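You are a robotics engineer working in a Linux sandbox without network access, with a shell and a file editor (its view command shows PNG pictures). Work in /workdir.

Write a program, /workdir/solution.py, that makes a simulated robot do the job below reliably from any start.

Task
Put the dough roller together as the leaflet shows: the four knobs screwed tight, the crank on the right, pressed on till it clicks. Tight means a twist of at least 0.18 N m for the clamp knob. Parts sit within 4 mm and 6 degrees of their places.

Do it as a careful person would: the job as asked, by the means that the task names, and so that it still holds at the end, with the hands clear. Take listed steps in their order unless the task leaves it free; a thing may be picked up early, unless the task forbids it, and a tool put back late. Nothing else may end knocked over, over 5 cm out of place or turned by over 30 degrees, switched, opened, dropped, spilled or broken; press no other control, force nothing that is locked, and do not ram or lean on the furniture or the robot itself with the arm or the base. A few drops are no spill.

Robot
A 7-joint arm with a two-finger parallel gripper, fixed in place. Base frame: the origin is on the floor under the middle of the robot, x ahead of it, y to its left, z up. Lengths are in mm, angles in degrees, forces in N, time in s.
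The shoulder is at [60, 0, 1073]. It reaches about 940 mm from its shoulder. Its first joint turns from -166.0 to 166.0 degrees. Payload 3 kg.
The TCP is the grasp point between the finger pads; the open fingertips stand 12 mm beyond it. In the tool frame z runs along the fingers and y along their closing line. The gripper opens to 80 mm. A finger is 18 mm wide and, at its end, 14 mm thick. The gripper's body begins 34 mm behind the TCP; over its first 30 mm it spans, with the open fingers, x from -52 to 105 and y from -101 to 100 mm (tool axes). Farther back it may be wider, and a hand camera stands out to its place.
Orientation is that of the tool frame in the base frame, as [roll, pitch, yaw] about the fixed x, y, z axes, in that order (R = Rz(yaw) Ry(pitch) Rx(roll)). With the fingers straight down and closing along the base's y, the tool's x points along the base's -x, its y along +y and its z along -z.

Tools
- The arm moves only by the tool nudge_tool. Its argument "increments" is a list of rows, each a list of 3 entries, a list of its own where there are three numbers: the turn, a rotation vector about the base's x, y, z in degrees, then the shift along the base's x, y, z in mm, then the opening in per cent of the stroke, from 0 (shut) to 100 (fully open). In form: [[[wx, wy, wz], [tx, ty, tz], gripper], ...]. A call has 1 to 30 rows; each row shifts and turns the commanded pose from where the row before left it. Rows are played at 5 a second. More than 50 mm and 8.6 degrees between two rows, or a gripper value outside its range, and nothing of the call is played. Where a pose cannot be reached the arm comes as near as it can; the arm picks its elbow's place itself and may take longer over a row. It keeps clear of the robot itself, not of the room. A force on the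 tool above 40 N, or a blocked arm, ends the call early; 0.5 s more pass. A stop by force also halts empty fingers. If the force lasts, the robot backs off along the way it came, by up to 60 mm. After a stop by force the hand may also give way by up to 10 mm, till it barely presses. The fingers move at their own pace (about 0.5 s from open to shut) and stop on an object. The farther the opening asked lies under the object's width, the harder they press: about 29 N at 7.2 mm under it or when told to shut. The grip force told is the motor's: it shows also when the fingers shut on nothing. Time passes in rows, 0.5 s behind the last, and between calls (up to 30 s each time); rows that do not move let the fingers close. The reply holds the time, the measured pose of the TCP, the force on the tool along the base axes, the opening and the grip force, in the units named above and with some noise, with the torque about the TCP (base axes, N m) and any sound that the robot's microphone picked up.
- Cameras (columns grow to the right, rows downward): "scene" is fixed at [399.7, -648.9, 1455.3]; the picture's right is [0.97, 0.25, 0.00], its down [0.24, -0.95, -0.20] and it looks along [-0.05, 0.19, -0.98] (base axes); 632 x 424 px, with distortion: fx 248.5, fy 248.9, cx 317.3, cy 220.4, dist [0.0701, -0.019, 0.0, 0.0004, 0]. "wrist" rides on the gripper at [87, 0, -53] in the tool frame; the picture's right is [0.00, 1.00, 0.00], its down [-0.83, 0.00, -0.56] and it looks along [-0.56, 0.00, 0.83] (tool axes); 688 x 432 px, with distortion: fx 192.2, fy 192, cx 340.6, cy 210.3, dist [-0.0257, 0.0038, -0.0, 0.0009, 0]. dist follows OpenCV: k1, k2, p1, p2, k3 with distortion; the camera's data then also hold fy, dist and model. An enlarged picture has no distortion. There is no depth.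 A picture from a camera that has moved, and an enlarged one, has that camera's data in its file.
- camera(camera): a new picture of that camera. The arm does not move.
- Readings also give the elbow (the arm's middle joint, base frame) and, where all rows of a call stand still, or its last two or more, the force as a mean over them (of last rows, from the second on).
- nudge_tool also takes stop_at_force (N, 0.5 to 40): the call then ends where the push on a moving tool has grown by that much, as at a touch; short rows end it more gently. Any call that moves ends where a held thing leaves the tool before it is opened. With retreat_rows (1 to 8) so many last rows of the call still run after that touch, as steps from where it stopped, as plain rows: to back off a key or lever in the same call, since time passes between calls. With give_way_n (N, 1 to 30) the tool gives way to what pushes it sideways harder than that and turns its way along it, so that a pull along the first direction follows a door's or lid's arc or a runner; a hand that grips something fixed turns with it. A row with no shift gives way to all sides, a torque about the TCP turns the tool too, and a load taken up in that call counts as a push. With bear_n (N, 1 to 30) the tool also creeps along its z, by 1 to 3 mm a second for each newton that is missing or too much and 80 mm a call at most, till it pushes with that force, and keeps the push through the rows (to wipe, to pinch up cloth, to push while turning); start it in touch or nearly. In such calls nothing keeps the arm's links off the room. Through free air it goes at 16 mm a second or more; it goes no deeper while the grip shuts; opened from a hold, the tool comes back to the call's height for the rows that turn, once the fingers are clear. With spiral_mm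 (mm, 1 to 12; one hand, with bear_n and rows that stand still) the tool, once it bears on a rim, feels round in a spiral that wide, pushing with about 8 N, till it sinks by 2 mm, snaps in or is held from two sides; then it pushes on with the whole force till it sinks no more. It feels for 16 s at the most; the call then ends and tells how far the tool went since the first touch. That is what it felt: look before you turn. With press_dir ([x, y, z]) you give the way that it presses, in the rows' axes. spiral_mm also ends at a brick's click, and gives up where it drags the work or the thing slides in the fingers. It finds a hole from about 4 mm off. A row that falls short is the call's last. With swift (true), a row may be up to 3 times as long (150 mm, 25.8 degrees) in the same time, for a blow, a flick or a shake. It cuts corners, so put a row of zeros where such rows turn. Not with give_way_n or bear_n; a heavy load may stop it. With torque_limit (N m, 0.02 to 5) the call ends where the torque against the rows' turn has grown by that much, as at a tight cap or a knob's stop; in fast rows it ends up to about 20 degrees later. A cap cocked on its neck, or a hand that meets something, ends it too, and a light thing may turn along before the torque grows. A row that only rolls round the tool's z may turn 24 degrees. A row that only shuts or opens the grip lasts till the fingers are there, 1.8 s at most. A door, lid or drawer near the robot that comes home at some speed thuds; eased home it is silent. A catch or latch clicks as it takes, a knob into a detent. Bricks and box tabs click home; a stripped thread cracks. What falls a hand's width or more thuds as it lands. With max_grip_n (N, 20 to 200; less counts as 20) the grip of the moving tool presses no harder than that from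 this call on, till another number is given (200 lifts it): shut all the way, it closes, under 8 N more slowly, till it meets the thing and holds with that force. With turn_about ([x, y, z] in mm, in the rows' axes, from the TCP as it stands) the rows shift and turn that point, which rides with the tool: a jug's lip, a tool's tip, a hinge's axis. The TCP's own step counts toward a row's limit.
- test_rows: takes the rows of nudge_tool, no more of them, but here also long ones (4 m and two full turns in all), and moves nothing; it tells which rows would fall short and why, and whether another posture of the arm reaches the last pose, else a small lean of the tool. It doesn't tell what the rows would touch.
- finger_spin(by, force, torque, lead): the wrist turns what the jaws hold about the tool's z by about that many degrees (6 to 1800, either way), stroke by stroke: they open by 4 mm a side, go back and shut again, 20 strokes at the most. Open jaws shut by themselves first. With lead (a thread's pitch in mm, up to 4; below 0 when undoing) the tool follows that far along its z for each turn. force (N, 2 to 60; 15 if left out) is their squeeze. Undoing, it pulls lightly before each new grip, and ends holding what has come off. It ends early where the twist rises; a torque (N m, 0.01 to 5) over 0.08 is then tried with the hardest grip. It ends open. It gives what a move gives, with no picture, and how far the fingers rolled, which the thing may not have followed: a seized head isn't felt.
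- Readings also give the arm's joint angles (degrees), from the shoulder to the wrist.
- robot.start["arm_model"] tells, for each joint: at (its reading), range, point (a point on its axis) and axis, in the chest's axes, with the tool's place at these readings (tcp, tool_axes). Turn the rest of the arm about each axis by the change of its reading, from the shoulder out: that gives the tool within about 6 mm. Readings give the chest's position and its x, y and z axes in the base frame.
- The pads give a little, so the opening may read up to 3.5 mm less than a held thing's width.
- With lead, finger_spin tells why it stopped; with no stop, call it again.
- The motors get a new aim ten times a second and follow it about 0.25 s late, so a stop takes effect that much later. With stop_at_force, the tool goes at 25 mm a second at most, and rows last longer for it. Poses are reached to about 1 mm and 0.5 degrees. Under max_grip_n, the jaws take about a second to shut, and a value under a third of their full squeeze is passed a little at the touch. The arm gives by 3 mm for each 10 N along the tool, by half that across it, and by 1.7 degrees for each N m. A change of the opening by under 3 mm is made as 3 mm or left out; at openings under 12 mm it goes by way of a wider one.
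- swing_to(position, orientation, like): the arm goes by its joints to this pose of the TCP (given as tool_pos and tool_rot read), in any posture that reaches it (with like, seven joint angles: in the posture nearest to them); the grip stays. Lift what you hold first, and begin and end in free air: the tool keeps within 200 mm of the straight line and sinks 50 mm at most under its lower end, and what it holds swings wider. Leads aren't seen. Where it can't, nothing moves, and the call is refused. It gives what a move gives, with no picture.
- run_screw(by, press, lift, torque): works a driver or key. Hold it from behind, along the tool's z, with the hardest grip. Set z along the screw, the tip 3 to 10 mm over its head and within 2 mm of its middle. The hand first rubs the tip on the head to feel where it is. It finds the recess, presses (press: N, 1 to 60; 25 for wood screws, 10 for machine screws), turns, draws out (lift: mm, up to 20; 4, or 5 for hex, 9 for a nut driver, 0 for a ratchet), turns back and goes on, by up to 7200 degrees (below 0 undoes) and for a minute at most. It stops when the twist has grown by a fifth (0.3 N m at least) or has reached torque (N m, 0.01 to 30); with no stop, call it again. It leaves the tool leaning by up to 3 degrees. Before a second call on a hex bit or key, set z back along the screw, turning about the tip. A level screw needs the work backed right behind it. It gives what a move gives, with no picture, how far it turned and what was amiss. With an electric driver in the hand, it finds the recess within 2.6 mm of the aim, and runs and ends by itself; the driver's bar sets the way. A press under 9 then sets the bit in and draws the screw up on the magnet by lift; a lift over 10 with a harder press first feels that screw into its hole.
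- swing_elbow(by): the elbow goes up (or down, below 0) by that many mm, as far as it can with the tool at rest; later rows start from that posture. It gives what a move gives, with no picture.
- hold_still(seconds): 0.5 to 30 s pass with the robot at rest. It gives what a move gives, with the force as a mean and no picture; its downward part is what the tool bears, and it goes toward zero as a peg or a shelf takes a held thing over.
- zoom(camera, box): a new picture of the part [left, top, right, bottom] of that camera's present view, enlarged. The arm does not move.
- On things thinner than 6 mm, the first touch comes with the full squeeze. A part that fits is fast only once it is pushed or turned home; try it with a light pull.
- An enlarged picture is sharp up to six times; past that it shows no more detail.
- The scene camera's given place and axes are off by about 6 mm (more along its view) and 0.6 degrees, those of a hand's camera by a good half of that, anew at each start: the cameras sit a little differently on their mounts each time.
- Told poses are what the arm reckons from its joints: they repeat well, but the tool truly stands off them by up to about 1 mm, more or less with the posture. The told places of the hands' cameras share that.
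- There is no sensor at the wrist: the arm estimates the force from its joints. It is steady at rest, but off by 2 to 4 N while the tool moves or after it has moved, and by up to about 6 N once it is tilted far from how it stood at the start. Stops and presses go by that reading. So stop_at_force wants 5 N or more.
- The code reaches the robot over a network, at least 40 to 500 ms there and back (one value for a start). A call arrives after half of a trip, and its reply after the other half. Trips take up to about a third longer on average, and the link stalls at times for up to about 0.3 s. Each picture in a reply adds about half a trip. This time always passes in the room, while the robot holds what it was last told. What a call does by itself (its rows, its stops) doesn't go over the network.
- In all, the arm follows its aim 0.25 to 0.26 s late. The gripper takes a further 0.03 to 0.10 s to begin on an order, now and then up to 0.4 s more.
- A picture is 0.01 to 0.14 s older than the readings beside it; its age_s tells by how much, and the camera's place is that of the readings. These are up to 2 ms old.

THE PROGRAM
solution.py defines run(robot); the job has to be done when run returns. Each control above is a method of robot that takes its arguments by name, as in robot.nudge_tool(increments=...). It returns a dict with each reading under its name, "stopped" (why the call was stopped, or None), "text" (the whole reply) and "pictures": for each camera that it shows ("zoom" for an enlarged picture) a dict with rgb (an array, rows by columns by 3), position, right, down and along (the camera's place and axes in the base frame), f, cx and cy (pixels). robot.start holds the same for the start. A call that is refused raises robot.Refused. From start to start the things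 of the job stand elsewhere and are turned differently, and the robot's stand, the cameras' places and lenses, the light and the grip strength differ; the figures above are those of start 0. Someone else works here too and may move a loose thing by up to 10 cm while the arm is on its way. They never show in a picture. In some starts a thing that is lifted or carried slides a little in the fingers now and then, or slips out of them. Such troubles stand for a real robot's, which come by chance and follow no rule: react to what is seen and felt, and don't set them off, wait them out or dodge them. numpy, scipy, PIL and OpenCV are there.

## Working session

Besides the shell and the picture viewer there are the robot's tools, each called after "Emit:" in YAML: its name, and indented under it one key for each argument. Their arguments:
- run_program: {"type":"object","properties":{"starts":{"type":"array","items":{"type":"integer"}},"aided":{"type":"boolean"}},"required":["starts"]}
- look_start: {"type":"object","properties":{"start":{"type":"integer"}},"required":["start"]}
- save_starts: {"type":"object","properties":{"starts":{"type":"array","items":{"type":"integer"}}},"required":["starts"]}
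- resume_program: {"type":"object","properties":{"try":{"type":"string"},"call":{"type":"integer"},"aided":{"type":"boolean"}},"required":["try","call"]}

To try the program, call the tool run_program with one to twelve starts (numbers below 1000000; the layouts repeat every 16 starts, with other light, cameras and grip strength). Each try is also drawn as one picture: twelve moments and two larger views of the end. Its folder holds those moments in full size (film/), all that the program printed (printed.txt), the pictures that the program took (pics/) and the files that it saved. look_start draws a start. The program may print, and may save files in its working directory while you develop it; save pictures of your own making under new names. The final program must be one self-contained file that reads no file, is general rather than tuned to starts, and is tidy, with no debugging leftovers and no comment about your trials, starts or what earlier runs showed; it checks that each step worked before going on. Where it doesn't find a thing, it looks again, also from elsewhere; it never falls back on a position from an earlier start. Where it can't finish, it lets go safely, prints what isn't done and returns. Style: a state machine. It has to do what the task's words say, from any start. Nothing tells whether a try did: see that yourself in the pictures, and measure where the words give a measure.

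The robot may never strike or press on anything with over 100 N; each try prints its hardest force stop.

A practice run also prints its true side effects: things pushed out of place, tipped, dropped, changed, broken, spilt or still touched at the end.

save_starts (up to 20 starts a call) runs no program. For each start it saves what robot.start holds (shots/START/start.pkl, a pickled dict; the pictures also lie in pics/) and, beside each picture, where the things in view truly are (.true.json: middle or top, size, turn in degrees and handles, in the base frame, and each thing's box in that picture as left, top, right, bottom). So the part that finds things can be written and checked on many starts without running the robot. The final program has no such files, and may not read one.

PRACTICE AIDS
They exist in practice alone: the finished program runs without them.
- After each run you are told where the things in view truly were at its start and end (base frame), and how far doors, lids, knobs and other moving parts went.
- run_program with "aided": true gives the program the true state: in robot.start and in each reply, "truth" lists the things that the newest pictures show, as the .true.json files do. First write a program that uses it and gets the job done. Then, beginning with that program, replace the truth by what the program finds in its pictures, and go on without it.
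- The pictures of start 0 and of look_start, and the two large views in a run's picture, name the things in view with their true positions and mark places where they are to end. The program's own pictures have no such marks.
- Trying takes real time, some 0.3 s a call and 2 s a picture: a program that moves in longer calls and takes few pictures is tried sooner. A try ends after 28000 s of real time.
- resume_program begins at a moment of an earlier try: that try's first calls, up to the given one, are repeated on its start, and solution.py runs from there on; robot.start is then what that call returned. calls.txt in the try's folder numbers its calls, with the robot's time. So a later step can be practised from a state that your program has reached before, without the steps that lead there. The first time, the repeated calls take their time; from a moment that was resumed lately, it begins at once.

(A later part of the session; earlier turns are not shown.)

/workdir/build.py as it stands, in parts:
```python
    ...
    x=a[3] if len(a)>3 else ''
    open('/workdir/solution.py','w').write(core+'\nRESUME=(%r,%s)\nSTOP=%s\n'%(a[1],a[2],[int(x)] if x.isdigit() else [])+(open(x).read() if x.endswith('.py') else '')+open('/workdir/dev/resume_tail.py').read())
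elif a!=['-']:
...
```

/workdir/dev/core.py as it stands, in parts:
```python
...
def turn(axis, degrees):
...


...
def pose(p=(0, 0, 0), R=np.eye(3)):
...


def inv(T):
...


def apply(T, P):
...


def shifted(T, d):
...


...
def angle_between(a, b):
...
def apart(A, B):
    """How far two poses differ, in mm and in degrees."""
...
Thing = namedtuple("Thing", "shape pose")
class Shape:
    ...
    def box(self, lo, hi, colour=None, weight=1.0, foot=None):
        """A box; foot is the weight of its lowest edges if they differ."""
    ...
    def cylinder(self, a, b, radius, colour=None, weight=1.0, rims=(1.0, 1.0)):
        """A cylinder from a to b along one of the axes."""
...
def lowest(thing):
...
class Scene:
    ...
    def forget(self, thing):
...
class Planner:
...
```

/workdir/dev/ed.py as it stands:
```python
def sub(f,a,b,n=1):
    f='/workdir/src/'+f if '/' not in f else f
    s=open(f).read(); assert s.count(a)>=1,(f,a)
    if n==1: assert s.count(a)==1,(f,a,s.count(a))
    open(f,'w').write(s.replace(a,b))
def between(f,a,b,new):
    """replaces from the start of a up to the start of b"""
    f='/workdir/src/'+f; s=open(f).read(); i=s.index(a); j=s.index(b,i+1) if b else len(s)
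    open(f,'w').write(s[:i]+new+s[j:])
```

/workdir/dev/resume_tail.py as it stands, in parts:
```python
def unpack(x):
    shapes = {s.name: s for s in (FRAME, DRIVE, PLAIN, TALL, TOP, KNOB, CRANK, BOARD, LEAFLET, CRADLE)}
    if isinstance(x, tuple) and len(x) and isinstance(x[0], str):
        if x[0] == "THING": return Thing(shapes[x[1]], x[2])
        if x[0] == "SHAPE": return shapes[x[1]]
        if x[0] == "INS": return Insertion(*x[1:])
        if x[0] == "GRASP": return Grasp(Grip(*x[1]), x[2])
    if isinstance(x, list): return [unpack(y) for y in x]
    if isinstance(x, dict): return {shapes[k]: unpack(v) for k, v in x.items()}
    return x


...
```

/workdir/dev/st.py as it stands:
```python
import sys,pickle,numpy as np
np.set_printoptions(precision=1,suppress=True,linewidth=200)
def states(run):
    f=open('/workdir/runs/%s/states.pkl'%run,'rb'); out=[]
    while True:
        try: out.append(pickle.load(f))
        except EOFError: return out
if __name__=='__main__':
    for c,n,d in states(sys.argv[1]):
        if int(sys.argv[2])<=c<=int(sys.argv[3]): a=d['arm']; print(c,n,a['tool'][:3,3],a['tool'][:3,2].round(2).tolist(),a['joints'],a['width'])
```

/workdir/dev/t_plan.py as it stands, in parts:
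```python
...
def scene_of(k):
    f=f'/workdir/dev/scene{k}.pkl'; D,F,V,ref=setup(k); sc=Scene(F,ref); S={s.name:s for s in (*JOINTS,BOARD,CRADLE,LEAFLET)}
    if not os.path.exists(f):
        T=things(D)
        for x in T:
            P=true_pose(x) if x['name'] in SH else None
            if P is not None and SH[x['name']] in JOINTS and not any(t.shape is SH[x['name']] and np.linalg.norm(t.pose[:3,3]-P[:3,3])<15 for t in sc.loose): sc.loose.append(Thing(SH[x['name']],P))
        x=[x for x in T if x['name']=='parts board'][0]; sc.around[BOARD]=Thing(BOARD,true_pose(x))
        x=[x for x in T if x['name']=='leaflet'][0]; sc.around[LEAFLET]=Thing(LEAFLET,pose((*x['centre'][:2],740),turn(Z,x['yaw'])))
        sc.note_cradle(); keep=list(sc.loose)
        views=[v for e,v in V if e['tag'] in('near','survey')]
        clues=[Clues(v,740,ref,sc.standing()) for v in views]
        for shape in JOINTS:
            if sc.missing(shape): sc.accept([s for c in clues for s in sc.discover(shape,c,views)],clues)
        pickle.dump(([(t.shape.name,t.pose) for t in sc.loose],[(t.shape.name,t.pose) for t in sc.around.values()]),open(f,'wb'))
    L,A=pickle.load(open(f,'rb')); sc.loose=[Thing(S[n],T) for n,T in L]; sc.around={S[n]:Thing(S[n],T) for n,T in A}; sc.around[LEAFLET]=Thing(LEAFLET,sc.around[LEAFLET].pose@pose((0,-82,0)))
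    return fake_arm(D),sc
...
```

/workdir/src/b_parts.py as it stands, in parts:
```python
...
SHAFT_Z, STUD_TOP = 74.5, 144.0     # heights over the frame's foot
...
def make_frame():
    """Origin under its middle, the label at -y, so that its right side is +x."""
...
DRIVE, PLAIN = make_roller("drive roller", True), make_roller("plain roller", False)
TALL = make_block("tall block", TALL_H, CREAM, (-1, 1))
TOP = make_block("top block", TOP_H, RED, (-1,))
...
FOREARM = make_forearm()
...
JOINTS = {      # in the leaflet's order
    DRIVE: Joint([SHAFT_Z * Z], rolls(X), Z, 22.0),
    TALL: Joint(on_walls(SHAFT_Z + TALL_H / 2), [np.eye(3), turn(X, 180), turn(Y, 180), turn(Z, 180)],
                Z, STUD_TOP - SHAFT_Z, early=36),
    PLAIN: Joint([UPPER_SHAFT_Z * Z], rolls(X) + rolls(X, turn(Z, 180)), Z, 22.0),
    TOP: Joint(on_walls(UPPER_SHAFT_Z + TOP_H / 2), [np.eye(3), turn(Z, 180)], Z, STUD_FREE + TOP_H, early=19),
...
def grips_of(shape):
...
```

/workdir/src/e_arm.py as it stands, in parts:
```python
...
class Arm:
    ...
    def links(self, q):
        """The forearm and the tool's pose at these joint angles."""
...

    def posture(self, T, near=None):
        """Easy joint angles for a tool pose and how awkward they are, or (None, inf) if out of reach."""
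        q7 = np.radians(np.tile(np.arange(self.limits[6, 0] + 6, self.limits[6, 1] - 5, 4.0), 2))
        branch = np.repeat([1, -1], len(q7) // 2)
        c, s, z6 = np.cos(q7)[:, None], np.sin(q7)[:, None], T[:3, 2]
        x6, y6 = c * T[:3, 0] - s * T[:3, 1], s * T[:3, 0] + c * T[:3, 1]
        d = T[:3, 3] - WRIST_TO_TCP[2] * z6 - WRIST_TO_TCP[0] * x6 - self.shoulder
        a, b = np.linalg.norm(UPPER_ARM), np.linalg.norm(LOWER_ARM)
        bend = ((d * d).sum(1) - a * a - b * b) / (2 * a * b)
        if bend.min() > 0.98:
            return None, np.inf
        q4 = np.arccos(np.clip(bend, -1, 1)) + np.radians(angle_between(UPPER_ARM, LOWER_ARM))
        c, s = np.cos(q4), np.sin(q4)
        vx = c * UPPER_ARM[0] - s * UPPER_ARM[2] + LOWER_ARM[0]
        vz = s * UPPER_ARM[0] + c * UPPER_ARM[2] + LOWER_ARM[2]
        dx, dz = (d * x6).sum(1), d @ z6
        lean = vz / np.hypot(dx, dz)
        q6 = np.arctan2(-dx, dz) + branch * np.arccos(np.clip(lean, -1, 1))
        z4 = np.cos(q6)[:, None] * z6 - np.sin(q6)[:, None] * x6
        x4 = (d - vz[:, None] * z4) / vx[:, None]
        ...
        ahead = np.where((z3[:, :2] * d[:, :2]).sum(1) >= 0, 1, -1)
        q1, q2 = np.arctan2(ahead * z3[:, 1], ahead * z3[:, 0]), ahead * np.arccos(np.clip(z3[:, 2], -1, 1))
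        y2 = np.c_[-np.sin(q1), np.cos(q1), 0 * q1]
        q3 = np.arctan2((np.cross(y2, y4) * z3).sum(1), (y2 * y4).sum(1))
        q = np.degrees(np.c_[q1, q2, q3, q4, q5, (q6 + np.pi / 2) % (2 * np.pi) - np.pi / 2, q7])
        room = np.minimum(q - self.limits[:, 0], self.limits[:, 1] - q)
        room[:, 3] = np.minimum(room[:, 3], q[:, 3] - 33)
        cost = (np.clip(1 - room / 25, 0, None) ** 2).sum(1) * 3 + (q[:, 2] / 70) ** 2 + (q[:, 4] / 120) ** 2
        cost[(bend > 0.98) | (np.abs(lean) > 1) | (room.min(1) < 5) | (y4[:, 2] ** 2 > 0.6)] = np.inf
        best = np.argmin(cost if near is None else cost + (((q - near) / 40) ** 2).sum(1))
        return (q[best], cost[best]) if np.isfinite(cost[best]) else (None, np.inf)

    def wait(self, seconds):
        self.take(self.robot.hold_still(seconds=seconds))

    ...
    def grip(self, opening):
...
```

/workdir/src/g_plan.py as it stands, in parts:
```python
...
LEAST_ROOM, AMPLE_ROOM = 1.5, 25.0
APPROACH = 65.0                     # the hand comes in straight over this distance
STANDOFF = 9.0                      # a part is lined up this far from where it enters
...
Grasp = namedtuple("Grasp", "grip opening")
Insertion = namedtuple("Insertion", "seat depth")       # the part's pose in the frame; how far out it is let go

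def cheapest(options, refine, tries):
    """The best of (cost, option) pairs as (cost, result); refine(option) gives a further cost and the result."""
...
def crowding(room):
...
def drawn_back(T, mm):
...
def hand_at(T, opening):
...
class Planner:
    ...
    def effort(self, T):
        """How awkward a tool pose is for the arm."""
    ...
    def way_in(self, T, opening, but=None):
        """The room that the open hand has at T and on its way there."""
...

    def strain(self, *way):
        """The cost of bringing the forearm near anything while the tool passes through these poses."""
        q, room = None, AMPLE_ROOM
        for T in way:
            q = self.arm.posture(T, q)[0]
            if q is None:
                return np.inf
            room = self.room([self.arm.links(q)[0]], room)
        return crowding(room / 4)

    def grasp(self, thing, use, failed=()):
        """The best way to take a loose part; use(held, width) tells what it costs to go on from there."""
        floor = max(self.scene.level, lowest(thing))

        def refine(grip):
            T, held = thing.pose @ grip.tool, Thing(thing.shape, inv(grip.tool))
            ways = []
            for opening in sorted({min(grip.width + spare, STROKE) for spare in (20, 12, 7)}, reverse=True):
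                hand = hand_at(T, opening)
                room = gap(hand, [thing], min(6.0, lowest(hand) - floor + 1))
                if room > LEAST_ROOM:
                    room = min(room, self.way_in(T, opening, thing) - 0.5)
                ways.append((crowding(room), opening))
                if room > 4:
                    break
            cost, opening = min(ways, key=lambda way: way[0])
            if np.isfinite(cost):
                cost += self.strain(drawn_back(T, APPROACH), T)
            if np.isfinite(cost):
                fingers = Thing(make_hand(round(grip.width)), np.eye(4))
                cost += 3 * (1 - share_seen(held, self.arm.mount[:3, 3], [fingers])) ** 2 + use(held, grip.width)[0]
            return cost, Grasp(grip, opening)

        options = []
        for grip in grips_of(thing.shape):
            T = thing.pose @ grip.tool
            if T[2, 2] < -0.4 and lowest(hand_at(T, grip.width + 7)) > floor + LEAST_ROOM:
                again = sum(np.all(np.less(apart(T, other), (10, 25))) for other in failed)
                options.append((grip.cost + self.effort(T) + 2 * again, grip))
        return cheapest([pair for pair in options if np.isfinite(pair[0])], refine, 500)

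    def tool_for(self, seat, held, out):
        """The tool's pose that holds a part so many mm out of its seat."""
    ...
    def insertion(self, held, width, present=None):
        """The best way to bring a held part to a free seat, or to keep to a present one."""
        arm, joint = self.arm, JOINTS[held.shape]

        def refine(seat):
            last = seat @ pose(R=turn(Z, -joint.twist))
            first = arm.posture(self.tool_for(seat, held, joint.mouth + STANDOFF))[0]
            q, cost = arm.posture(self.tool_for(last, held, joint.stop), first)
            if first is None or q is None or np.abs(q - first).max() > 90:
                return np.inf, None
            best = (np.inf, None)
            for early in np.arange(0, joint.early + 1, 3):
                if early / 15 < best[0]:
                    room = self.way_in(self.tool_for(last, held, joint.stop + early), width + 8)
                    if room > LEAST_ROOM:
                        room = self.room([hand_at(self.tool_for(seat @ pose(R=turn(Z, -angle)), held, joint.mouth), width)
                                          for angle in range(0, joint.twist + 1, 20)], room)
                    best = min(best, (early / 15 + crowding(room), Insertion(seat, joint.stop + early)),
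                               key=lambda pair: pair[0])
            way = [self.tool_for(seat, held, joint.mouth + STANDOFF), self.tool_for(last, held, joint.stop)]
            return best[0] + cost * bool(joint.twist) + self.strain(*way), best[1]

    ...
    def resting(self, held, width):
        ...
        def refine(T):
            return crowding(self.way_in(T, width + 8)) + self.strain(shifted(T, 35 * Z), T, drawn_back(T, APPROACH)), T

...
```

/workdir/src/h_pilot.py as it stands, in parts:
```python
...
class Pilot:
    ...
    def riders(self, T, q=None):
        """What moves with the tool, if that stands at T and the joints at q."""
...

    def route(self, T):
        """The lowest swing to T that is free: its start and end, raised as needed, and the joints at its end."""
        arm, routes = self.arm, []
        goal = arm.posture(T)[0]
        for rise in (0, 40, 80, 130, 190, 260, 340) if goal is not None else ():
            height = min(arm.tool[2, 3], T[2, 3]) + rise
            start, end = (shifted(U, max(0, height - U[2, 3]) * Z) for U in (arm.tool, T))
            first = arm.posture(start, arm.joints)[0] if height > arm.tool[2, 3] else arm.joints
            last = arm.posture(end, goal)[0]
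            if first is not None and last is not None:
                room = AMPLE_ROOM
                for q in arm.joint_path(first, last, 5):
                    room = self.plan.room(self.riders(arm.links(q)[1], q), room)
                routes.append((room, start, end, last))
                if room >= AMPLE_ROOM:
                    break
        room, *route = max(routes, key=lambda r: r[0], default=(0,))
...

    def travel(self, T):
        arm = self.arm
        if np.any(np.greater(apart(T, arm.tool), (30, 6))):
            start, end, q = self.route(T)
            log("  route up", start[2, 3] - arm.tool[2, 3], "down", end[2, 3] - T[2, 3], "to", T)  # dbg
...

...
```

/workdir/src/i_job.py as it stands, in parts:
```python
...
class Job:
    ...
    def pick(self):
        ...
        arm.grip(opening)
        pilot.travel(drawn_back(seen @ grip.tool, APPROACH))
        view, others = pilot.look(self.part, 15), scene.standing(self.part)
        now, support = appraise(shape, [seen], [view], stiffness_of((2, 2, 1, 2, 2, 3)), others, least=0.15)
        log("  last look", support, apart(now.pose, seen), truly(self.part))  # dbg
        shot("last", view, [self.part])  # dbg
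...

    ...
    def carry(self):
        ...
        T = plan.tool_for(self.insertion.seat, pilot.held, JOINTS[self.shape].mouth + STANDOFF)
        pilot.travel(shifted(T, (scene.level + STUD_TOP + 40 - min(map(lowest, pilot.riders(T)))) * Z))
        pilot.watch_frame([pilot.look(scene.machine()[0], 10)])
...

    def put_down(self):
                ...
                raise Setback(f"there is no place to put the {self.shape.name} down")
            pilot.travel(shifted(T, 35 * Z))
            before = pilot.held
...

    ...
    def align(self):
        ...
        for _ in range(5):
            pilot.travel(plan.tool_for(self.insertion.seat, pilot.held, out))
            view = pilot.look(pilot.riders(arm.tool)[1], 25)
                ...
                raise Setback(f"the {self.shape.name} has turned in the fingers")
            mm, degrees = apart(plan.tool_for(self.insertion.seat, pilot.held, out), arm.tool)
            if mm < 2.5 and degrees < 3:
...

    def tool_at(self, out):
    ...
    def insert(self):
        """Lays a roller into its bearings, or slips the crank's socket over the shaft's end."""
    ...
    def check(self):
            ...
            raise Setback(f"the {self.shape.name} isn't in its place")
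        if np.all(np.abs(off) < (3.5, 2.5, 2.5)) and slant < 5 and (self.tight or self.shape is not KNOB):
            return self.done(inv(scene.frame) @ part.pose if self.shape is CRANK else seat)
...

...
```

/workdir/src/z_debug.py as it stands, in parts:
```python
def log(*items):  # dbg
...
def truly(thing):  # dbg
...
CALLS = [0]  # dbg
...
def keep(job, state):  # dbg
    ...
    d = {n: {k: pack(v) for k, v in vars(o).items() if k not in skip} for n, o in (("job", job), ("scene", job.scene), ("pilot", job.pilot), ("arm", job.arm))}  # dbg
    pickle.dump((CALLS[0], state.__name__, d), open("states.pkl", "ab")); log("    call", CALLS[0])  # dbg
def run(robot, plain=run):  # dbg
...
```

```bash
cd /workdir && cat > /tmp/e.py <<'EOF'
import sys; sys.path.insert(0,'/workdir/dev')
from ed import *
sub('e_arm.py','''    def posture(self, T, near=None):
        """Easy joint angles for a tool pose and how awkward they are, or (None, inf) if out of reach."""
''','''    def postures(self, T):
        """The joint angles that reach a tool pose, one row for each posture, and how awkward each is."""
''')
sub('e_arm.py','''        if bend.min() > 0.98:
            return None, np.inf
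''','''        if bend.min() > 0.98:
            return np.zeros((0, 7)), np.zeros(0)
''')
between('e_arm.py','        cost[(bend > 0.98)','    def wait(','''        possible = (bend <= 0.98) & (np.abs(lean) <= 1) & (room.min(1) >= 5) & (y4[:, 2] ** 2 <= 0.6)
        return q[possible], cost[possible]

    def posture(self, T, near=None):
        """The easiest of the postures, or the nearest to a given one, and its cost; (None, inf) if there is none."""
        q, cost = self.postures(T)
        if not len(q):
            return None, np.inf
        best = np.argmin(cost if near is None else cost + (((q - near) / 12) ** 2).sum(1))
        return q[best], cost[best]

''')
between('g_plan.py','    def strain(','    def grasp(self','''    def posture(self, *way):
        """The best posture from which to take the tool through some poses, as (cost over the easiest, joints)."""
        def refine(q):
            room = AMPLE_ROOM
            for T in way[::-1]:
                q, before = self.arm.posture(T, q)[0], q
                if q is None or np.abs(q - before).max() > 90:
                    return np.inf, None
                room = self.room([self.arm.links(q)[0]], room)
            return crowding(room / 4), q

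        postures, costs = self.arm.postures(way[-1])
        return cheapest(zip(costs - min(costs, default=0), postures), refine, 40)

''')
sub('g_plan.py','cost += self.strain(drawn_back(T, APPROACH), T)','cost += self.posture(drawn_back(T, APPROACH), T)[0]')
between('g_plan.py','''        def refine(seat):''','''        options = []
        for seat in (pose(p, R)''','''        def refine(seat):
            last, best = seat @ pose(R=turn(Z, -joint.twist)), (np.inf, None)
            way = self.tool_for(seat, held, joint.mouth + STANDOFF), self.tool_for(last, held, joint.stop)
            for early in np.arange(0, joint.early + 1, 3):
                if early / 15 < best[0]:
                    room = self.way_in(self.tool_for(last, held, joint.stop + early), width + 8)
                    turning = [self.tool_for(seat @ pose(R=turn(Z, -angle)), held, joint.mouth)
                               for angle in range(0, joint.twist + 1, 20)]
                    if room > LEAST_ROOM:
                        room = self.room([hand_at(T, width) for T in turning], room)
                    best = min(best, (early / 15 + crowding(room), Insertion(seat, joint.stop + early, way[1])),
                               key=lambda pair: pair[0])
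            if not best[1]:
                return best
            return best[0] + self.posture(*way)[0] + self.effort(way[1]) * bool(joint.twist), best[1]

''')
sub('g_plan.py','arm, joint = self.arm, JOINTS[held.shape]','joint = JOINTS[held.shape]')
sub('g_plan.py','''Insertion = namedtuple("Insertion", "seat depth")       # the part's pose in the frame; how far out it is let go''',
'''# seat: the part's pose in the frame; depth: how far out it is let go; end: the tool's last pose
Insertion = namedtuple("Insertion", "seat depth end")''')
sub('g_plan.py','self.strain(shifted(T, 35 * Z), T, drawn_back(T, APPROACH)), T','self.posture(shifted(T, 35 * Z), T)[0], T')
sub('h_pilot.py','''    def route(self, T):''','''    def route(self, T, *further):''')
sub('h_pilot.py','goal = arm.posture(T)[0]','goal = self.plan.posture(T, *further)[1]')
sub('h_pilot.py','''    def travel(self, T):
        arm = self.arm
''','''    def travel(self, T, *further):
        """Goes to T, and arrives in a posture that suits the further poses as well."""
        arm = self.arm
''')
sub('h_pilot.py','self.route(T)','self.route(T, *further)')
sub('i_job.py','pilot.travel(drawn_back(seen @ grip.tool, APPROACH))','pilot.travel(drawn_back(seen @ grip.tool, APPROACH), seen @ grip.tool)')
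sub('i_job.py','''        pilot.travel(shifted(T, (scene.level + STUD_TOP + 40 - min(map(lowest, pilot.riders(T)))) * Z))''','''        above = scene.level + STUD_TOP + 40 - min(map(lowest, pilot.riders(T)))
        pilot.travel(shifted(T, above * Z), T, self.insertion.end)''')
sub('i_job.py','pilot.travel(shifted(T, 35 * Z))','pilot.travel(shifted(T, 35 * Z), T)')
sub('i_job.py','pilot.travel(plan.tool_for(self.insertion.seat, pilot.held, out))','pilot.travel(self.tool_at(out), self.insertion.end)')
sub('i_job.py','mm, degrees = apart(plan.tool_for(self.insertion.seat, pilot.held, out), arm.tool)','mm, degrees = apart(self.tool_at(out), arm.tool)')
sub('/workdir/dev/resume_tail.py','Insertion(*x[1:])','Insertion(*(list(x[1:]) + [None])[:3])')
EOF
python3 /tmp/e.py && python3 build.py - && cd dev && ./par.sh t_plan.py | cut -c1-330
```

```text
0 5s dr0.1 w40 l0/0 | ta0.0 w16 l0/0 | ta0.1 w16 l0/0 | pl0.1 w40 l0/0 | to1.9 w76 l0/0 | to1.8 w16 l0/0 e18 | kn0.2 w25 l0/0 | kn0.2 w25 l0/0 | kn0.2 w25 l0/0 | kn0.4 w25 l0/0 | cr1.7 w20 l2/15
1 10s dr0.2 w40 l0/0 | ta0.0 w16 l0/0 | ta0.0 w16 l0/0 | pl0.1 w40 l0/0 | to1.8 w16 l0/0 e18 3s | to1.9 w76 l0/0 | kn0.2 w25 l0/0 | kn0.2 w25 l0/0 | kn0.3 w25 l0/0 | kn0.4 w25 l0/0 | cr2.1 w20 l15/15 3s
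2 6s dr0.1 w40 l0/0 | ta0.0 w16 l0/0 | ta1.9 w16 l9/15 e9 | pl0.1 w40 l0/0 | to1.9 w76 l0/0 | to1.8 w16 l0/0 e18 | kn0.2 w25 l0/0 | kn0.2 w25 l0/0 | kn0.2 w25 l0/0 | kn0.4 w25 l0/0 | cr1.9 w56 l2/15
3 5s dr0.1 w40 l0/0 | ta0.0 w16 l0/0 | ta0.2 w16 l9/0 | pl0.1 w40 l0/0 | to1.9 w76 l0/0 | to1.8 w16 l0/0 e18 | kn0.2 w25 l0/0 | kn0.2 w25 l0/0 | kn0.2 w25 l0/0 | kn0.2 w25 l0/0 | cr4.2 w20 l8/15
4 8s dr0.2 w40 l0/0 | ta0.0 w16 l0/0 | ta0.0 w16 l0/0 | pl0.1 w40 l0/0 | to1.9 w76 l0/0 | to1.8 w16 l0/0 e18 | kn0.2 w25 l0/0 | kn0.2 w25 l0/0 | kn0.2 w25 l0/0 | kn1.7 w25 l0/0 | cr3.0 w20 l19/15 3s
5 6s dr0.2 w40 l0/0 | ta0.0 w16 l0/0 | ta0.0 w16 l0/0 | pl0.1 w40 l0/0 | to1.8 w16 l0/0 e18 3s | to1.8 w16 l0/0 e18 | kn0.2 w25 l0/0 | kn0.2 w25 l0/0 | kn0.2 w25 l0/0 | kn0.2 w25 l0/0 | cr2.5 w56 l3/15
6 10s dr0.1 w40 l0/0 | ta0.0 w16 l0/0 | ta2.8 w16 l25/30 e9 | pl0.1 w40 l0/0 | to1.8 w16 l0/0 e18 3s | to1.8 w16 l0/0 e18 | kn0.2 w25 l0/0 | kn0.2 w25 l0/0 | kn0.2 w25 l0/0 | kn0.2 w25 l0/0 | cr5.0 w20 l30/60 4s
7 10s dr0.2 w40 l0/0 | ta0.0 w16 l0/0 | NONE tall block 0s | pl0.1 w40 l0/0 | to1.9 w76 l0/0 | to1.8 w16 l0/0 e18 | kn0.2 w25 l0/0 | kn0.2 w25 l0/0 | kn0.2 w25 l0/0 | kn1.1 w25 l0/0 | (down 3.2 w20 l20, 2.1) | cr1.2 w20 l0/15 4s
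8 7s dr0.2 w40 l0/0 | ta2.3 w16 l30/30 e9 | ta0.0 w16 l0/0 | pl0.1 w40 l0/0 | to1.8 w16 l0/0 e18 | to1.8 w16 l0/0 e18 | kn0.2 w25 l0/0 | kn0.2 w25 l0/0 | kn0.2 w25 l0/0 | kn0.2 w25 l0/0 | cr2.0 w56 l8/15
9 11s dr0.2 w40 l0/0 | ta0.0 w16 l0/0 | ta0.0 w16 l0/0 | pl0.1 w40 l0/0 | to1.8 w16 l0/0 e18 3s | to2.9 w76 l11/15 | kn0.2 w25 l0/0 | kn0.2 w25 l0/0 | kn0.2 w25 l0/0 | kn0.2 w25 l0/0 | cr4.6 w20 l45/45 8s
10 8s dr0.1 w40 l0/0 | ta0.8 w16 l0/0 | ta0.0 w16 l0/0 | pl0.1 w40 l0/0 | to1.9 w76 l0/0 | to1.8 w16 l0/0 e18 | kn0.2 w25 l0/0 | kn0.2 w25 l0/0 | kn0.2 w25 l0/0 | kn0.6 w25 l0/0 | cr5.0 w20 l30/60 3s
11 8s dr0.8 w40 l15/15 | ta0.0 w16 l0/0 | ta0.0 w16 l0/0 | pl2.4 w40 l24/24 | to1.8 w16 l0/0 e18 3s | to1.8 w16 l0/0 e18 | kn0.2 w25 l0/0 | kn0.2 w25 l0/0 | kn0.2 w25 l0/0 | kn0.6 w25 l0/0 | cr1.4 w20 l1/15
12 8s dr0.2 w40 l0/0 | ta0.0 w16 l0/0 | ta0.0 w16 l0/0 | pl0.1 w40 l0/0 | to1.8 w16 l0/0 e18 3s | to1.8 w16 l0/0 e18 | kn0.2 w25 l0/0 | kn0.3 w25 l0/0 | kn0.2 w25 l0/0 | kn0.2 w25 l0/0 | cr2.1 w20 l13/15
13 8s dr0.1 w40 l0/0 | ta0.0 w16 l0/0 | ta0.0 w16 l0/0 | pl0.1 w40 l0/0 | to1.8 w16 l0/0 e18 3s | to1.8 w16 l0/0 e18 | kn0.2 w25 l0/0 | kn0.2 w25 l0/0 | kn0.2 w25 l0/0 | kn1.7 w25 l9/0 | cr2.2 w56 l7/15
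14 8s dr0.3 w40 l0/0 | ta0.0 w16 l0/0 | ta0.0 w16 l0/0 | pl0.1 w40 l0/0 | to2.8 w16 l15/15 e15 4s | to1.8 w16 l0/0 e18 | kn0.2 w25 l0/0 | kn0.2 w25 l0/0 | kn0.2 w25 l0/0 | kn0.3 w25 l0/0 | cr1.9 w56 l2/15
15 9s dr0.2 w40 l0/0 | ta0.0 w16 l0/0 | ta7.2 w76 l30/60 | pl0.1 w40 l0/0 | to1.8 w16 l0/0 e18 3s | to1.8 w16 l0/0 e18 | kn0.2 w25 l0/0 | kn0.2 w25 l0/0 | kn0.2 w25 l0/0 | kn0.2 w25 l0/0 | cr1.8 w20 l12/15
```

```bash
cd /workdir/dev && cat > t_far.py <<'EOF'
from t_plan import *
arm,sc=scene_of(23); P=Planner(arm,sc)
sc.fitted.append(Thing(DRIVE,pose(SHAFT_Z*Z))); sc.loose=[t for t in sc.loose if t.shape is not DRIVE]
L=[t for t in sc.loose if t.shape is TALL]; print([t.pose[:3,3] for t in L])
far=max(L,key=lambda t:abs(t.pose[1,3])); 
for t in L:
    if t is not far: sc.forget(t)
for g in grips_of(TALL):
    T=far.pose@g.tool
    lean=angle_between(T[:3,2],-Z)
    if lean>80: continue
    Q,C=arm.postures(T)
    if len(Q):
        rooms=np.array([P.room([arm.links(q)[0]],80) for q in Q]); k=rooms.argmax()
        print('w',g.width,'cost',g.cost,'lean %.0f'%lean,'low %.1f'%(lowest(hand_at(T,80))-740),len(Q),'best room %.0f'%rooms[k],Q[k].round(),C[k].round(1),'easiest',Q[C.argmin()].round(),rooms[C.argmin()].round())
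EOF
python3 t_far.py; cd ..; python3 dev/st.py 026_start23 152 175
```

```text
[array([ 421., -605.,  769.]), array([ 487.98, -747.68,  748.77])]
w 76 cost 0.6 lean 30 low -4.4 9 best room 3 [ -82.   90.   51.   43.  -64.   34. -171.] 3.2 easiest [ -68.   80.   13.   48.  -12.   24. -187.] -19.0
w 76 cost 0.6 lean 30 low -4.4 11 best room 3 [-82.  90.  51.  43. -64.  34.   9.] 3.2 easiest [-62.  79.   3.  48.   6.  24. -15.] -32.0
w 76 cost 0.5 lean 30 low -1.7 9 best room 3 [ -82.   88.   46.   45.  -59.   33. -171.] 2.4 easiest [ -68.   79.   13.   50.  -12.   24. -187.] -19.0
w 76 cost 0.5 lean 30 low -1.7 12 best room 3 [-82.  88.  46.  45. -59.  33.   9.] 2.4 easiest [-62.  78.   3.  50.   6.  23. -15.] -32.0
w 76 cost 1.1 lean 30 low 0.9 9 best room 3 [ -82.   86.   43.   47.  -56.   31. -171.] 1.8 easiest [ -68.   78.   13.   51.  -11.   23. -187.] -19.0
w 76 cost 1.1 lean 30 low 0.9 12 best room 3 [-82.  86.  43.  47. -56.  31.   9.] 1.8 easiest [-62.  77.   3.  51.   6.  23. -15.] -31.0
w 76 cost 1.8 lean 30 low 3.5 9 best room 3 [ -81.   84.   41.   49.  -53.   30. -171.] 1.4 easiest [ -68.   77.   13.   53.  -11.   22. -187.] -19.0
w 76 cost 1.8 lean 30 low 3.5 12 best room 3 [-81.  84.  41.  49. -53.  30.   9.] 1.4 easiest [-62.  76.   3.  53.   6.  22. -15.] -30.0
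w 76 cost 0.6 lean 45 low -3.2 12 best room -7 [ -76.   82.   22.   55.  -39.    3. -171.] 0.5 easiest [ -71.   79.   16.   58.  -15.    1. -187.] -33.0
w 76 cost 0.6 lean 45 low -32.3 21 best room -7 [-76.  82.  22.  55. -39.   3.   9.] 0.5 easiest [-66.  78.  12.  58.  11.   0. -27.] -44.0
w 76 cost 0.5 lean 45 low -1.1 13 best room -5 [ -77.   82.   24.   56.  -44.    4. -167.] 0.6 easiest [ -72.   79.   16.   59.  -20.    0. -183.] -28.0
w 76 cost 0.5 lean 45 low -30.2 22 best room -5 [-77.  82.  24.  56. -44.   4.  13.] 0.6 easiest [-66.  77.  12.  60.  11.  -0. -27.] -43.0
w 76 cost 1.1 lean 45 low 1.1 13 best room -3 [ -77.   80.   23.   57.  -43.    3. -167.] 0.4 easiest [ -72.   78.   16.   61.  -20.   -0. -183.] -28.0
w 76 cost 1.1 lean 45 low -28.0 24 best room -3 [-77.  80.  23.  57. -43.   3.  13.] 0.4 easiest [-66.  76.  12.  61.  11.  -1. -27.] -43.0
w 76 cost 1.8 lean 45 low 3.2 13 best room -3 [ -77.   79.   21.   59.  -42.    2. -167.] 0.3 easiest [ -72.   77.   16.   62.  -19.   -1. -183.] -28.0
w 76 cost 1.8 lean 45 low -25.9 24 best room -3 [-77.  79.  21.  59. -42.   2.  13.] 0.3 easiest [-68.  76.  13.  63.   6.  -2. -23.] -39.0
w 76 cost 0.6 lean 60 low -9.7 31 best room -4 [-60.  82.   8.  39. 117.   2.  53.] 3.0 easiest [ -73.   86.   18.   56.  -23.  -18. -183.] -54.0
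w 76 cost 0.6 lean 60 low -57.4 41 best room -4 [ -60.   82.    8.   39.  117.    2. -127.] 3.0 easiest [-73.  86.  20.  56. -21. -18.  -7.] -53.0
w 76 cost 0.5 lean 60 low -8.2 33 best room 13 [-64.  83.  18.  39. 115.  -1.  45.] 3.2 easiest [ -73.   85.   18.   57.  -23.  -19. -183.] -52.0
w 76 cost 0.5 lean 60 low -55.9 43 best room 13 [ -64.   83.   18.   39.  115.   -1. -135.] 3.2 easiest [-73.  85.  18.  57. -23. -19.  -3.] -52.0
w 76 cost 1.1 lean 60 low -6.7 36 best room 21 [-64.  81.  17.  40. 120.  -0.  41.] 2.8 easiest [ -73.   84.   17.   59.  -22.  -19. -183.] -51.0
w 76 cost 1.1 lean 60 low -54.3 46 best room 21 [ -64.   81.   17.   40.  120.   -0. -139.] 2.8 easiest [-73.  84.  17.  59. -22. -19.  -3.] -51.0
w 76 cost 1.8 lean 60 low -5.2 41 best room 35 [-67.  82.  23.  40. 122.  -2.  33.] 3.1 easiest [ -73.   83.   16.   61.  -22.  -20. -183.] -49.0
w 76 cost 1.8 lean 60 low -52.8 51 best room 35 [ -67.   82.   23.   40.  122.   -2. -147.] 3.1 easiest [-73.  83.  16.  61. -22. -20.  -3.] -49.0
w 76 cost 0.6 lean 75 low -27.2 9 best room 56 [-72.  76.  19.  55. 155.  23.   1.] 3.1 easiest [-78.  79.  29.  54. 152.  21.  -7.] 45.0
w 76 cost 0.6 lean 75 low -79.8 9 best room 56 [ -72.   76.   19.   55.  155.   23. -179.] 3.1 easiest [ -78.   79.   29.   54.  152.   21. -187.] 45.0
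w 76 cost 0.5 lean 75 low -26.4 8 best room 56 [-72.  75.  18.  57. 156.  24.   1.] 3.1 easiest [-81.  80.  34.  55. 152.  20. -11.] 40.0
w 76 cost 0.5 lean 75 low -79.0 8 best room 56 [ -72.   75.   18.   57.  156.   24. -179.] 3.1 easiest [ -78.   78.   29.   56.  153.   22. -187.] 46.0
w 76 cost 1.1 lean 75 low -25.6 8 best room 56 [-72.  74.  18.  59. 156.  25.   1.] 3.2 easiest [-81.  79.  33.  57. 152.  21. -11.] 41.0
w 76 cost 1.1 lean 75 low -78.2 8 best room 56 [ -72.   74.   18.   59.  156.   25. -179.] 3.2 easiest [ -78.   77.   28.   58.  154.   22. -187.] 47.0
w 76 cost 1.8 lean 75 low -24.8 9 best room 56 [-72.  73.  17.  61. 157.  26.   1.] 3.3 easiest [-84.  80.  37.  58. 152.  21. -15.] 36.0
w 76 cost 1.8 lean 75 low -77.4 8 best room 56 [ -72.   73.   17.   61.  157.   26. -179.] 3.3 easiest [ -78.   76.   27.   59.  154.   23. -187.] 48.0
152 pick [ 482.9 -736.3  898.2] [0.13, -0.22, -0.97] [-60.   65.7  -0.3  44.1   0.2  55.5  -0.1] 79.9
160 lift [ 484.1 -743.6  757.9] [0.3, -0.4, -0.87] [ -69.2   76.8   14.7   53.   -16.1   21.9 -184.1] 75.4
162 carry [ 484.7 -743.8  818. ] [0.3, -0.4, -0.86] [ -70.5   67.9   15.4   60.6  -16.5   23.4 -182.9] 75.4
166 align [ 457.8 -505.9  994.8] [0.54, 0.68, -0.5] [ -77.    38.9   14.1   82.8   43.    91.5 -126.7] 75.4
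170 insert [ 457.3 -506.4  920.6] [0.54, 0.68, -0.5] [ -80.5   45.9   19.4   83.3   38.3   85.2 -129.4] 75.4
173 release [ 457.3 -506.4  843.8] [0.54, 0.68, -0.5] [ -79.2   53.7   18.3   81.1   37.3   81.2 -133.1] 75.4
```

```bash
cd /workdir && cat > /tmp/e.py <<'EOF'
import sys; sys.path.insert(0,'/workdir/dev')
from ed import *
between('b_parts.py','    s = Shape("forearm"','FRAME = make_frame()','''    s = Shape("forearm", 20.0, berth=6.0)
    s.cylinder((0, -56, 0), (0, 120, 0), 54.0)
    s.cylinder((0, 120, 0), (0, 132, 0), 38.0)
    s.box((-38, 20, -200), (38, 114, -40))
    s.cylinder((0, 0, -330), (0, 0, -170), 60.0)
    return s


''')
EOF
python3 /tmp/e.py && python3 build.py - && cd dev && cat >> t_far.py <<'EOF'
for q in ([-69.2,76.8,14.7,53.,-16.1,21.9,-184.1],[-72.60,71.70,14.00,69.70,-20.30,-4.40,-180.20],[-73.00,68.30,13.10,74.80,-24.90,-6.10,-175.00]):
    f=arm.links(np.array(q))[0]; print(P.room([f],80),[apply(inv(f.pose)@sc.frame,(-88,y,144)).round() for y in (-27,27)])
c,g=P.grasp(far,P.insertion); print(c,g); T=far.pose@g.grip.tool; print(P.posture(drawn_back(T,65),T), P.posture(T))
EOF
python3 t_far.py | grep -v "lean [67]"
```

```text
[array([ 421., -605.,  769.]), array([ 487.98, -747.68,  748.77])]
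w 76 cost 0.6 lean 30 low -4.4 9 best room 8 [ -82.   90.   51.   43.  -64.   34. -171.] 3.2 easiest [ -68.   80.   13.   48.  -12.   24. -187.] -12.0
w 76 cost 0.6 lean 30 low -4.4 11 best room 8 [-82.  90.  51.  43. -64.  34.   9.] 3.2 easiest [-62.  79.   3.  48.   6.  24. -15.] -18.0
w 76 cost 0.5 lean 30 low -1.7 9 best room 8 [ -82.   88.   46.   45.  -59.   33. -171.] 2.4 easiest [ -68.   79.   13.   50.  -12.   24. -187.] -12.0
w 76 cost 0.5 lean 30 low -1.7 12 best room 8 [-82.  88.  46.  45. -59.  33.   9.] 2.4 easiest [-62.  78.   3.  50.   6.  23. -15.] -18.0
w 76 cost 1.1 lean 30 low 0.9 9 best room 8 [ -82.   86.   43.   47.  -56.   31. -171.] 1.8 easiest [ -68.   78.   13.   51.  -11.   23. -187.] -12.0
w 76 cost 1.1 lean 30 low 0.9 12 best room 8 [-82.  86.  43.  47. -56.  31.   9.] 1.8 easiest [-62.  77.   3.  51.   6.  23. -15.] -18.0
w 76 cost 1.8 lean 30 low 3.5 9 best room 8 [ -81.   84.   41.   49.  -53.   30. -171.] 1.4 easiest [ -68.   77.   13.   53.  -11.   22. -187.] -12.0
w 76 cost 1.8 lean 30 low 3.5 12 best room 8 [-81.  84.  41.  49. -53.  30.   9.] 1.4 easiest [-62.  76.   3.  53.   6.  22. -15.] -17.0
w 76 cost 0.6 lean 45 low -3.2 12 best room 1 [ -77.   83.   25.   54.  -46.    5. -167.] 0.7 easiest [ -71.   79.   16.   58.  -15.    1. -187.] -18.0
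w 76 cost 0.6 lean 45 low -32.3 21 best room 1 [-77.  83.  25.  54. -46.   5.  13.] 0.7 easiest [-66.  78.  12.  58.  11.   0. -27.] -29.0
w 76 cost 0.5 lean 45 low -1.1 13 best room 3 [ -77.   82.   24.   56.  -44.    4. -167.] 0.6 easiest [ -72.   79.   16.   59.  -20.    0. -183.] -13.0
w 76 cost 0.5 lean 45 low -30.2 22 best room 3 [-77.  82.  24.  56. -44.   4.  13.] 0.6 easiest [-66.  77.  12.  60.  11.  -0. -27.] -29.0
w 76 cost 1.1 lean 45 low 1.1 13 best room 5 [ -77.   80.   23.   57.  -43.    3. -167.] 0.4 easiest [ -72.   78.   16.   61.  -20.   -0. -183.] -14.0
w 76 cost 1.1 lean 45 low -28.0 24 best room 5 [-77.  80.  23.  57. -43.   3.  13.] 0.4 easiest [-66.  76.  12.  61.  11.  -1. -27.] -29.0
w 76 cost 1.8 lean 45 low 3.2 13 best room 5 [ -77.   79.   21.   59.  -42.    2. -167.] 0.3 easiest [ -72.   77.   16.   62.  -19.   -1. -183.] -14.0
w 76 cost 1.8 lean 45 low -25.9 24 best room 5 [-77.  79.  21.  59. -42.   2.  13.] 0.3 easiest [-68.  76.  13.  63.   6.  -2. -23.] -23.0
-8.891976927520886 [array([ 15., 133.,   2.]), array([ 46., 118., -39.])]
-10.011073688943625 [array([-52., 145.,  10.]), array([-12., 132., -25.])]
-8.244476023139072 [array([-68., 142.,  21.]), array([-26., 133., -12.])]
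10.018364402029487 Grasp(grip=Grip(tool=array([[-0.5 ,  0.  ,  0.87, -9.73],
       [ 0.  ,  1.  ,  0.  ,  0.  ],
       [-0.87,  0.  , -0.5 ,  5.62],
       [ 0.  ,  0.  ,  0.  ,  1.  ]]), width=76, cost=1.8), opening=80.0)
(np.float64(2.6011611898455076), array([ -88.46,   69.06,   38.33,   70.78,  -55.01,   25.84, -163.  ])) (np.float64(2.6011611898455076), array([ -81.29,   84.23,   40.5 ,   49.14,  -53.48,   30.01, -171.  ]))
```

```bash
cd /workdir && cat > /tmp/e.py <<'EOF'
import sys; sys.path.insert(0,'/workdir/dev')
from ed import *
sub('z_debug.py','''    pickle.dump((CALLS[0]''','''    if job.plan and job.plan.room([job.arm.links(job.arm.joints)[0]], 30.0) < 30: log("  FOREARM", job.plan.room([job.arm.links(job.arm.joints)[0]], 30.0), job.arm.joints)  # dbg
    pickle.dump((CALLS[0]''')
sub('i_job.py','''log("  last look", support, apart(now.pose, seen), truly(self.part))''','''log("  last look", support, apart(now.pose, seen), truly(self.part), arm.joints)''')
sub('i_job.py','np.all(np.abs(off) < (3.5, 2.5, 2.5))','np.all(np.abs(off) < (3.5, 2.5, 4.5 if self.shape in (TALL, TOP) else 3))')
EOF
python3 /tmp/e.py && python3 build.py --resume 026_start23 133 2
```

```text
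(no output)
```

Emit:
resume_program:
  try: "026_start23"
  call: 133
  aided: true

```text
start 23: the program ran to its end; ended at 333 s after 76 calls; force stops 0; side effects: none; picture: runs/031_start23/film.png
truly, at the start (base frame, mm): roller frame middle [519.0, -430.0, 812.0], turned 51.0 degrees; drive roller middle [735.0, -265.0, 768.0], turned -140.0 degrees; plain roller middle [790.0, -206.0, 768.0], turned -140.0 degrees; tall bearing block middle [421.0, -605.0, 769.0], turned -56.0 degrees; top bearing block middle [368.0, -552.0, 758.0], turned -135.0 degrees; tall bearing block middle [488.0, -748.0, 748.0], turned -136.0 degrees; top bearing block middle [329.0, -590.0, 758.0], turned -135.0 degrees; clamp knob middle [268.0, -602.0, 758.0], turned -135.0 degrees; clamp knob middle [202.0, -638.0, 758.0], turned -16.0 degrees; clamp knob middle [309.0, -643.0, 758.0], turned -135.0 degrees; clamp knob middle [237.0, -707.0, 750.0], turned -57.0 degrees; crank middle [301.0, -778.0, 752.0], turned -11.0 degrees; roller cradle middle [766.0, -239.0, 747.0], turned -140.0 degrees
truly, at the end (base frame, mm): roller frame middle [519.0, -430.0, 812.0], turned 51.0 degrees; drive roller middle [526.0, -422.0, 815.0], turned -39.0 degrees; plain roller middle [518.0, -432.0, 857.0], turned -39.0 degrees; tall bearing block middle [575.0, -361.0, 836.0], turned -129.0 degrees; top bearing block middle [368.0, -552.0, 758.0], turned -135.0 degrees; tall bearing block middle [464.0, -499.0, 836.0], turned 51.0 degrees; top bearing block middle [329.0, -590.0, 758.0], turned -135.0 degrees; clamp knob middle [268.0, -602.0, 758.0], turned -135.0 degrees; clamp knob middle [202.0, -638.0, 758.0], turned -16.0 degrees; clamp knob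 middle [309.0, -643.0, 758.0], turned -135.0 degrees; clamp knob middle [237.0, -707.0, 750.0], turned -57.0 degrees; crank middle [301.0, -778.0, 752.0], turned -11.0 degrees; parts board middle [354.0, -651.0, 751.0], turned -135.0 degrees; leaflet middle [917.0, -633.0, 873.0], turned -143.0 degrees; roller cradle middle [766.0, -239.0, 747.0], turned -140.0 degrees
truly, parts that move: kitchen light switch slides from 0 (shut) to 4 (open) mm: -0 at the start, -0 to -0 on the way, -0 at the end
Not done: 2 x top block, 4 x knob, 1 x crank still to be fitted.
cpu 5 wall 247
```

```bash
cd /workdir && grep -v "shot\|    call" runs/031_start23/log.txt | cut -c1-200
```

```text
STATE choose 228.00 cpu 0 wall 156
  route up 0.00 down 0.00 to [450.4 -736.5 940.5 | 180.0 15.0 164.8]
  route up 0.00 down 0.00 to [509.6 -664.7 871.4 | -180.0 -25.0 -105.2]
  seen tall block [488.2 -748.0 747.9 | -144.1 89.8 -16.0] s0.86/m265/n2 0.86 err(0.2 -0.0 -0.1)
  grasp 10.47 [-9.7 0.0 5.6 | 180.0 60.0 180.0] 76 80.00
STATE pick 236.00 cpu 1 wall 163
  route up 22.22 down 80.00 to [464.5 -718.0 813.8 | -179.9 -30.2 -52.0]
  last look s0.99/m123/n1 (0.61 0.23) err(0.2 -0.0 -0.1) (-87.90 68.60 37.20 71.20 -54.30 24.80 -162.80)
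  strayed (0.22 0.32 -0.17) 0.11
  gripped (-0.34 -0.60 -0.14) 75.40 of 76
STATE lift 249.30 cpu 1 wall 171
  FOREARM 6.88 (-80.40 83.20 37.70 49.80 -50.50 28.40 -171.20)
STATE carry 252.30 cpu 1 wall 175
  FOREARM 27.44 (-83.20 74.60 38.40 58.00 -49.90 30.10 -169.20)
  in hand s0.86/m129/n1 s0.86/m129/n1 moved (0.21 -0.18 -0.06 -0.05 -0.29 -0.04) w 75.40 err(-0.2 0.1 0.7)
  insertion 3.27 [-88.0 0.0 95.5 | 0.0 0.0 0.0] 3 [457.8 -505.9 841.9 | 180.0 59.7 -128.9]
  route up 0.00 down 0.00 to [457.8 -505.9 994.8 | 180.0 59.7 -128.9]
  frame s0.84/m223/n1 (-0.66 -0.37 0.10) err(-0.6 -0.4 0.2)
STATE align 257.40 cpu 2 wall 183
  route up 0.00 down 40.00 to [457.3 -506.4 920.4 | 180.0 59.7 -128.8]
  in hand s0.79/m107/n1 s0.79/m107/n1 moved (0.09 -0.05 -0.06 0.05 0.17 0.00) w 75.40 err(-0.8 0.0 0.3)
STATE slide_on 261.60 cpu 2 wall 188
  strayed (-0.10 0.02 -0.11) 0.33
  entered -3.34 (0.10 -0.40 -2.50) None
  lowered 0.26 (0.20 0.50 -3.20) None
STATE release 268.40 cpu 2 wall 194
STATE check 272.90 cpu 2 wall 198
  route up 0.00 down 0.00 to [452.6 -506.6 987.1 | -180.0 15.0 -141.0]
  route up 0.00 down 0.00 to [470.9 -510.2 987.1 | 180.0 15.0 -51.0]
  frame s0.87/m748/n2 (0.67 0.33 -0.12) err(0.1 -0.1 0.2)
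  examined tall block s0.91/m229/n2 (-0.26 -0.19 -0.04) 0.33 err(-0.1 0.0 -0.3)
STATE next_step 279.90 cpu 3 wall 203
STATE choose 279.90 cpu 3 wall 203
  route up 0.00 down 0.00 to [784.9 -218.7 917.3 | -180.0 15.0 -105.8]
  route up 0.00 down 0.00 to [811.9 -123.3 890.8 | -180.0 -25.0 -105.8]
  seen plain roller [789.8 -206.7 767.6 | -0.0 -0.1 130.0] s0.71/m334/n2 0.74 err(-0.2 -0.7 -0.4)
  grasp 0.08 [0.0 0.0 2.0 | -180.0 0.0 -180.0] 40 60
STATE pick 287.80 cpu 4 wall 209
  route up 0.00 down 0.00 to [789.9 -206.8 834.6 | -180.0 0.1 -50.0]
  last look s0.72/m181/n1 (0.48 0.02) err(-0.2 -0.7 -0.4) (-15.30 54.90 -0.80 68.90 0.70 56.30 -146.10)
  strayed (0.28 0.21 -0.44) 0.13
  gripped (0.10 -0.43 -0.64) 39.20 of 40
STATE lift 300.10 cpu 4 wall 217
STATE carry 303.00 cpu 4 wall 219
  in hand s0.70/m108/n1 s0.74/m124/n1 moved (2.27 -0.29 -0.44 0.03 -0.28 -0.21) w 39.20 err(1.6 -1.6 0.2)
  insertion 0.00 [0.0 0.0 116.5 | 0.0 0.0 180.0] 0 [517.9 -431.9 858.9 | 180.0 -0.3 51.0]
  route up 80.00 down 0.00 to [517.9 -431.9 946.4 | 180.0 -0.3 51.0]
  frame s0.90/m95/n1 (-0.04 0.44 0.03) err(0.0 0.4 0.2)
STATE align 312.60 cpu 5 wall 229
  route up 0.00 down 40.00 to [517.9 -431.5 889.9 | 180.0 -0.3 51.0]
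  in hand s0.79/m146/n1 s0.80/m147/n1 moved (0.02 -0.01 -0.48 0.00 -0.25 0.07) w 39.20 err(1.6 2.3 0.5)
STATE insert 316.90 cpu 5 wall 233
  strayed (0.16 0.07 -0.01) 0.25
  entered -8.14 (0.30 -0.90 -2.90) None
  down 0.66 (0.90 -1.50 0.30) None
STATE release 322.10 cpu 5 wall 239
STATE check 326.50 cpu 5 wall 242
  route up 0.00 down 0.00 to [520.1 -416.3 1007.4 | 180.0 15.0 91.9]
  route up 0.00 down 0.00 to [523.4 -515.4 980.9 | 180.0 -25.0 91.9]
  frame s0.95/m710/n2 (-0.05 -0.42 -0.04) err(-0.0 -0.1 0.2)
  examined plain roller s0.79/m458/n2 (-1.74 -0.37 0.02) 0.21 err(0.2 0.4 -0.2)
STATE next_step 333.10 cpu 5 wall 247
```

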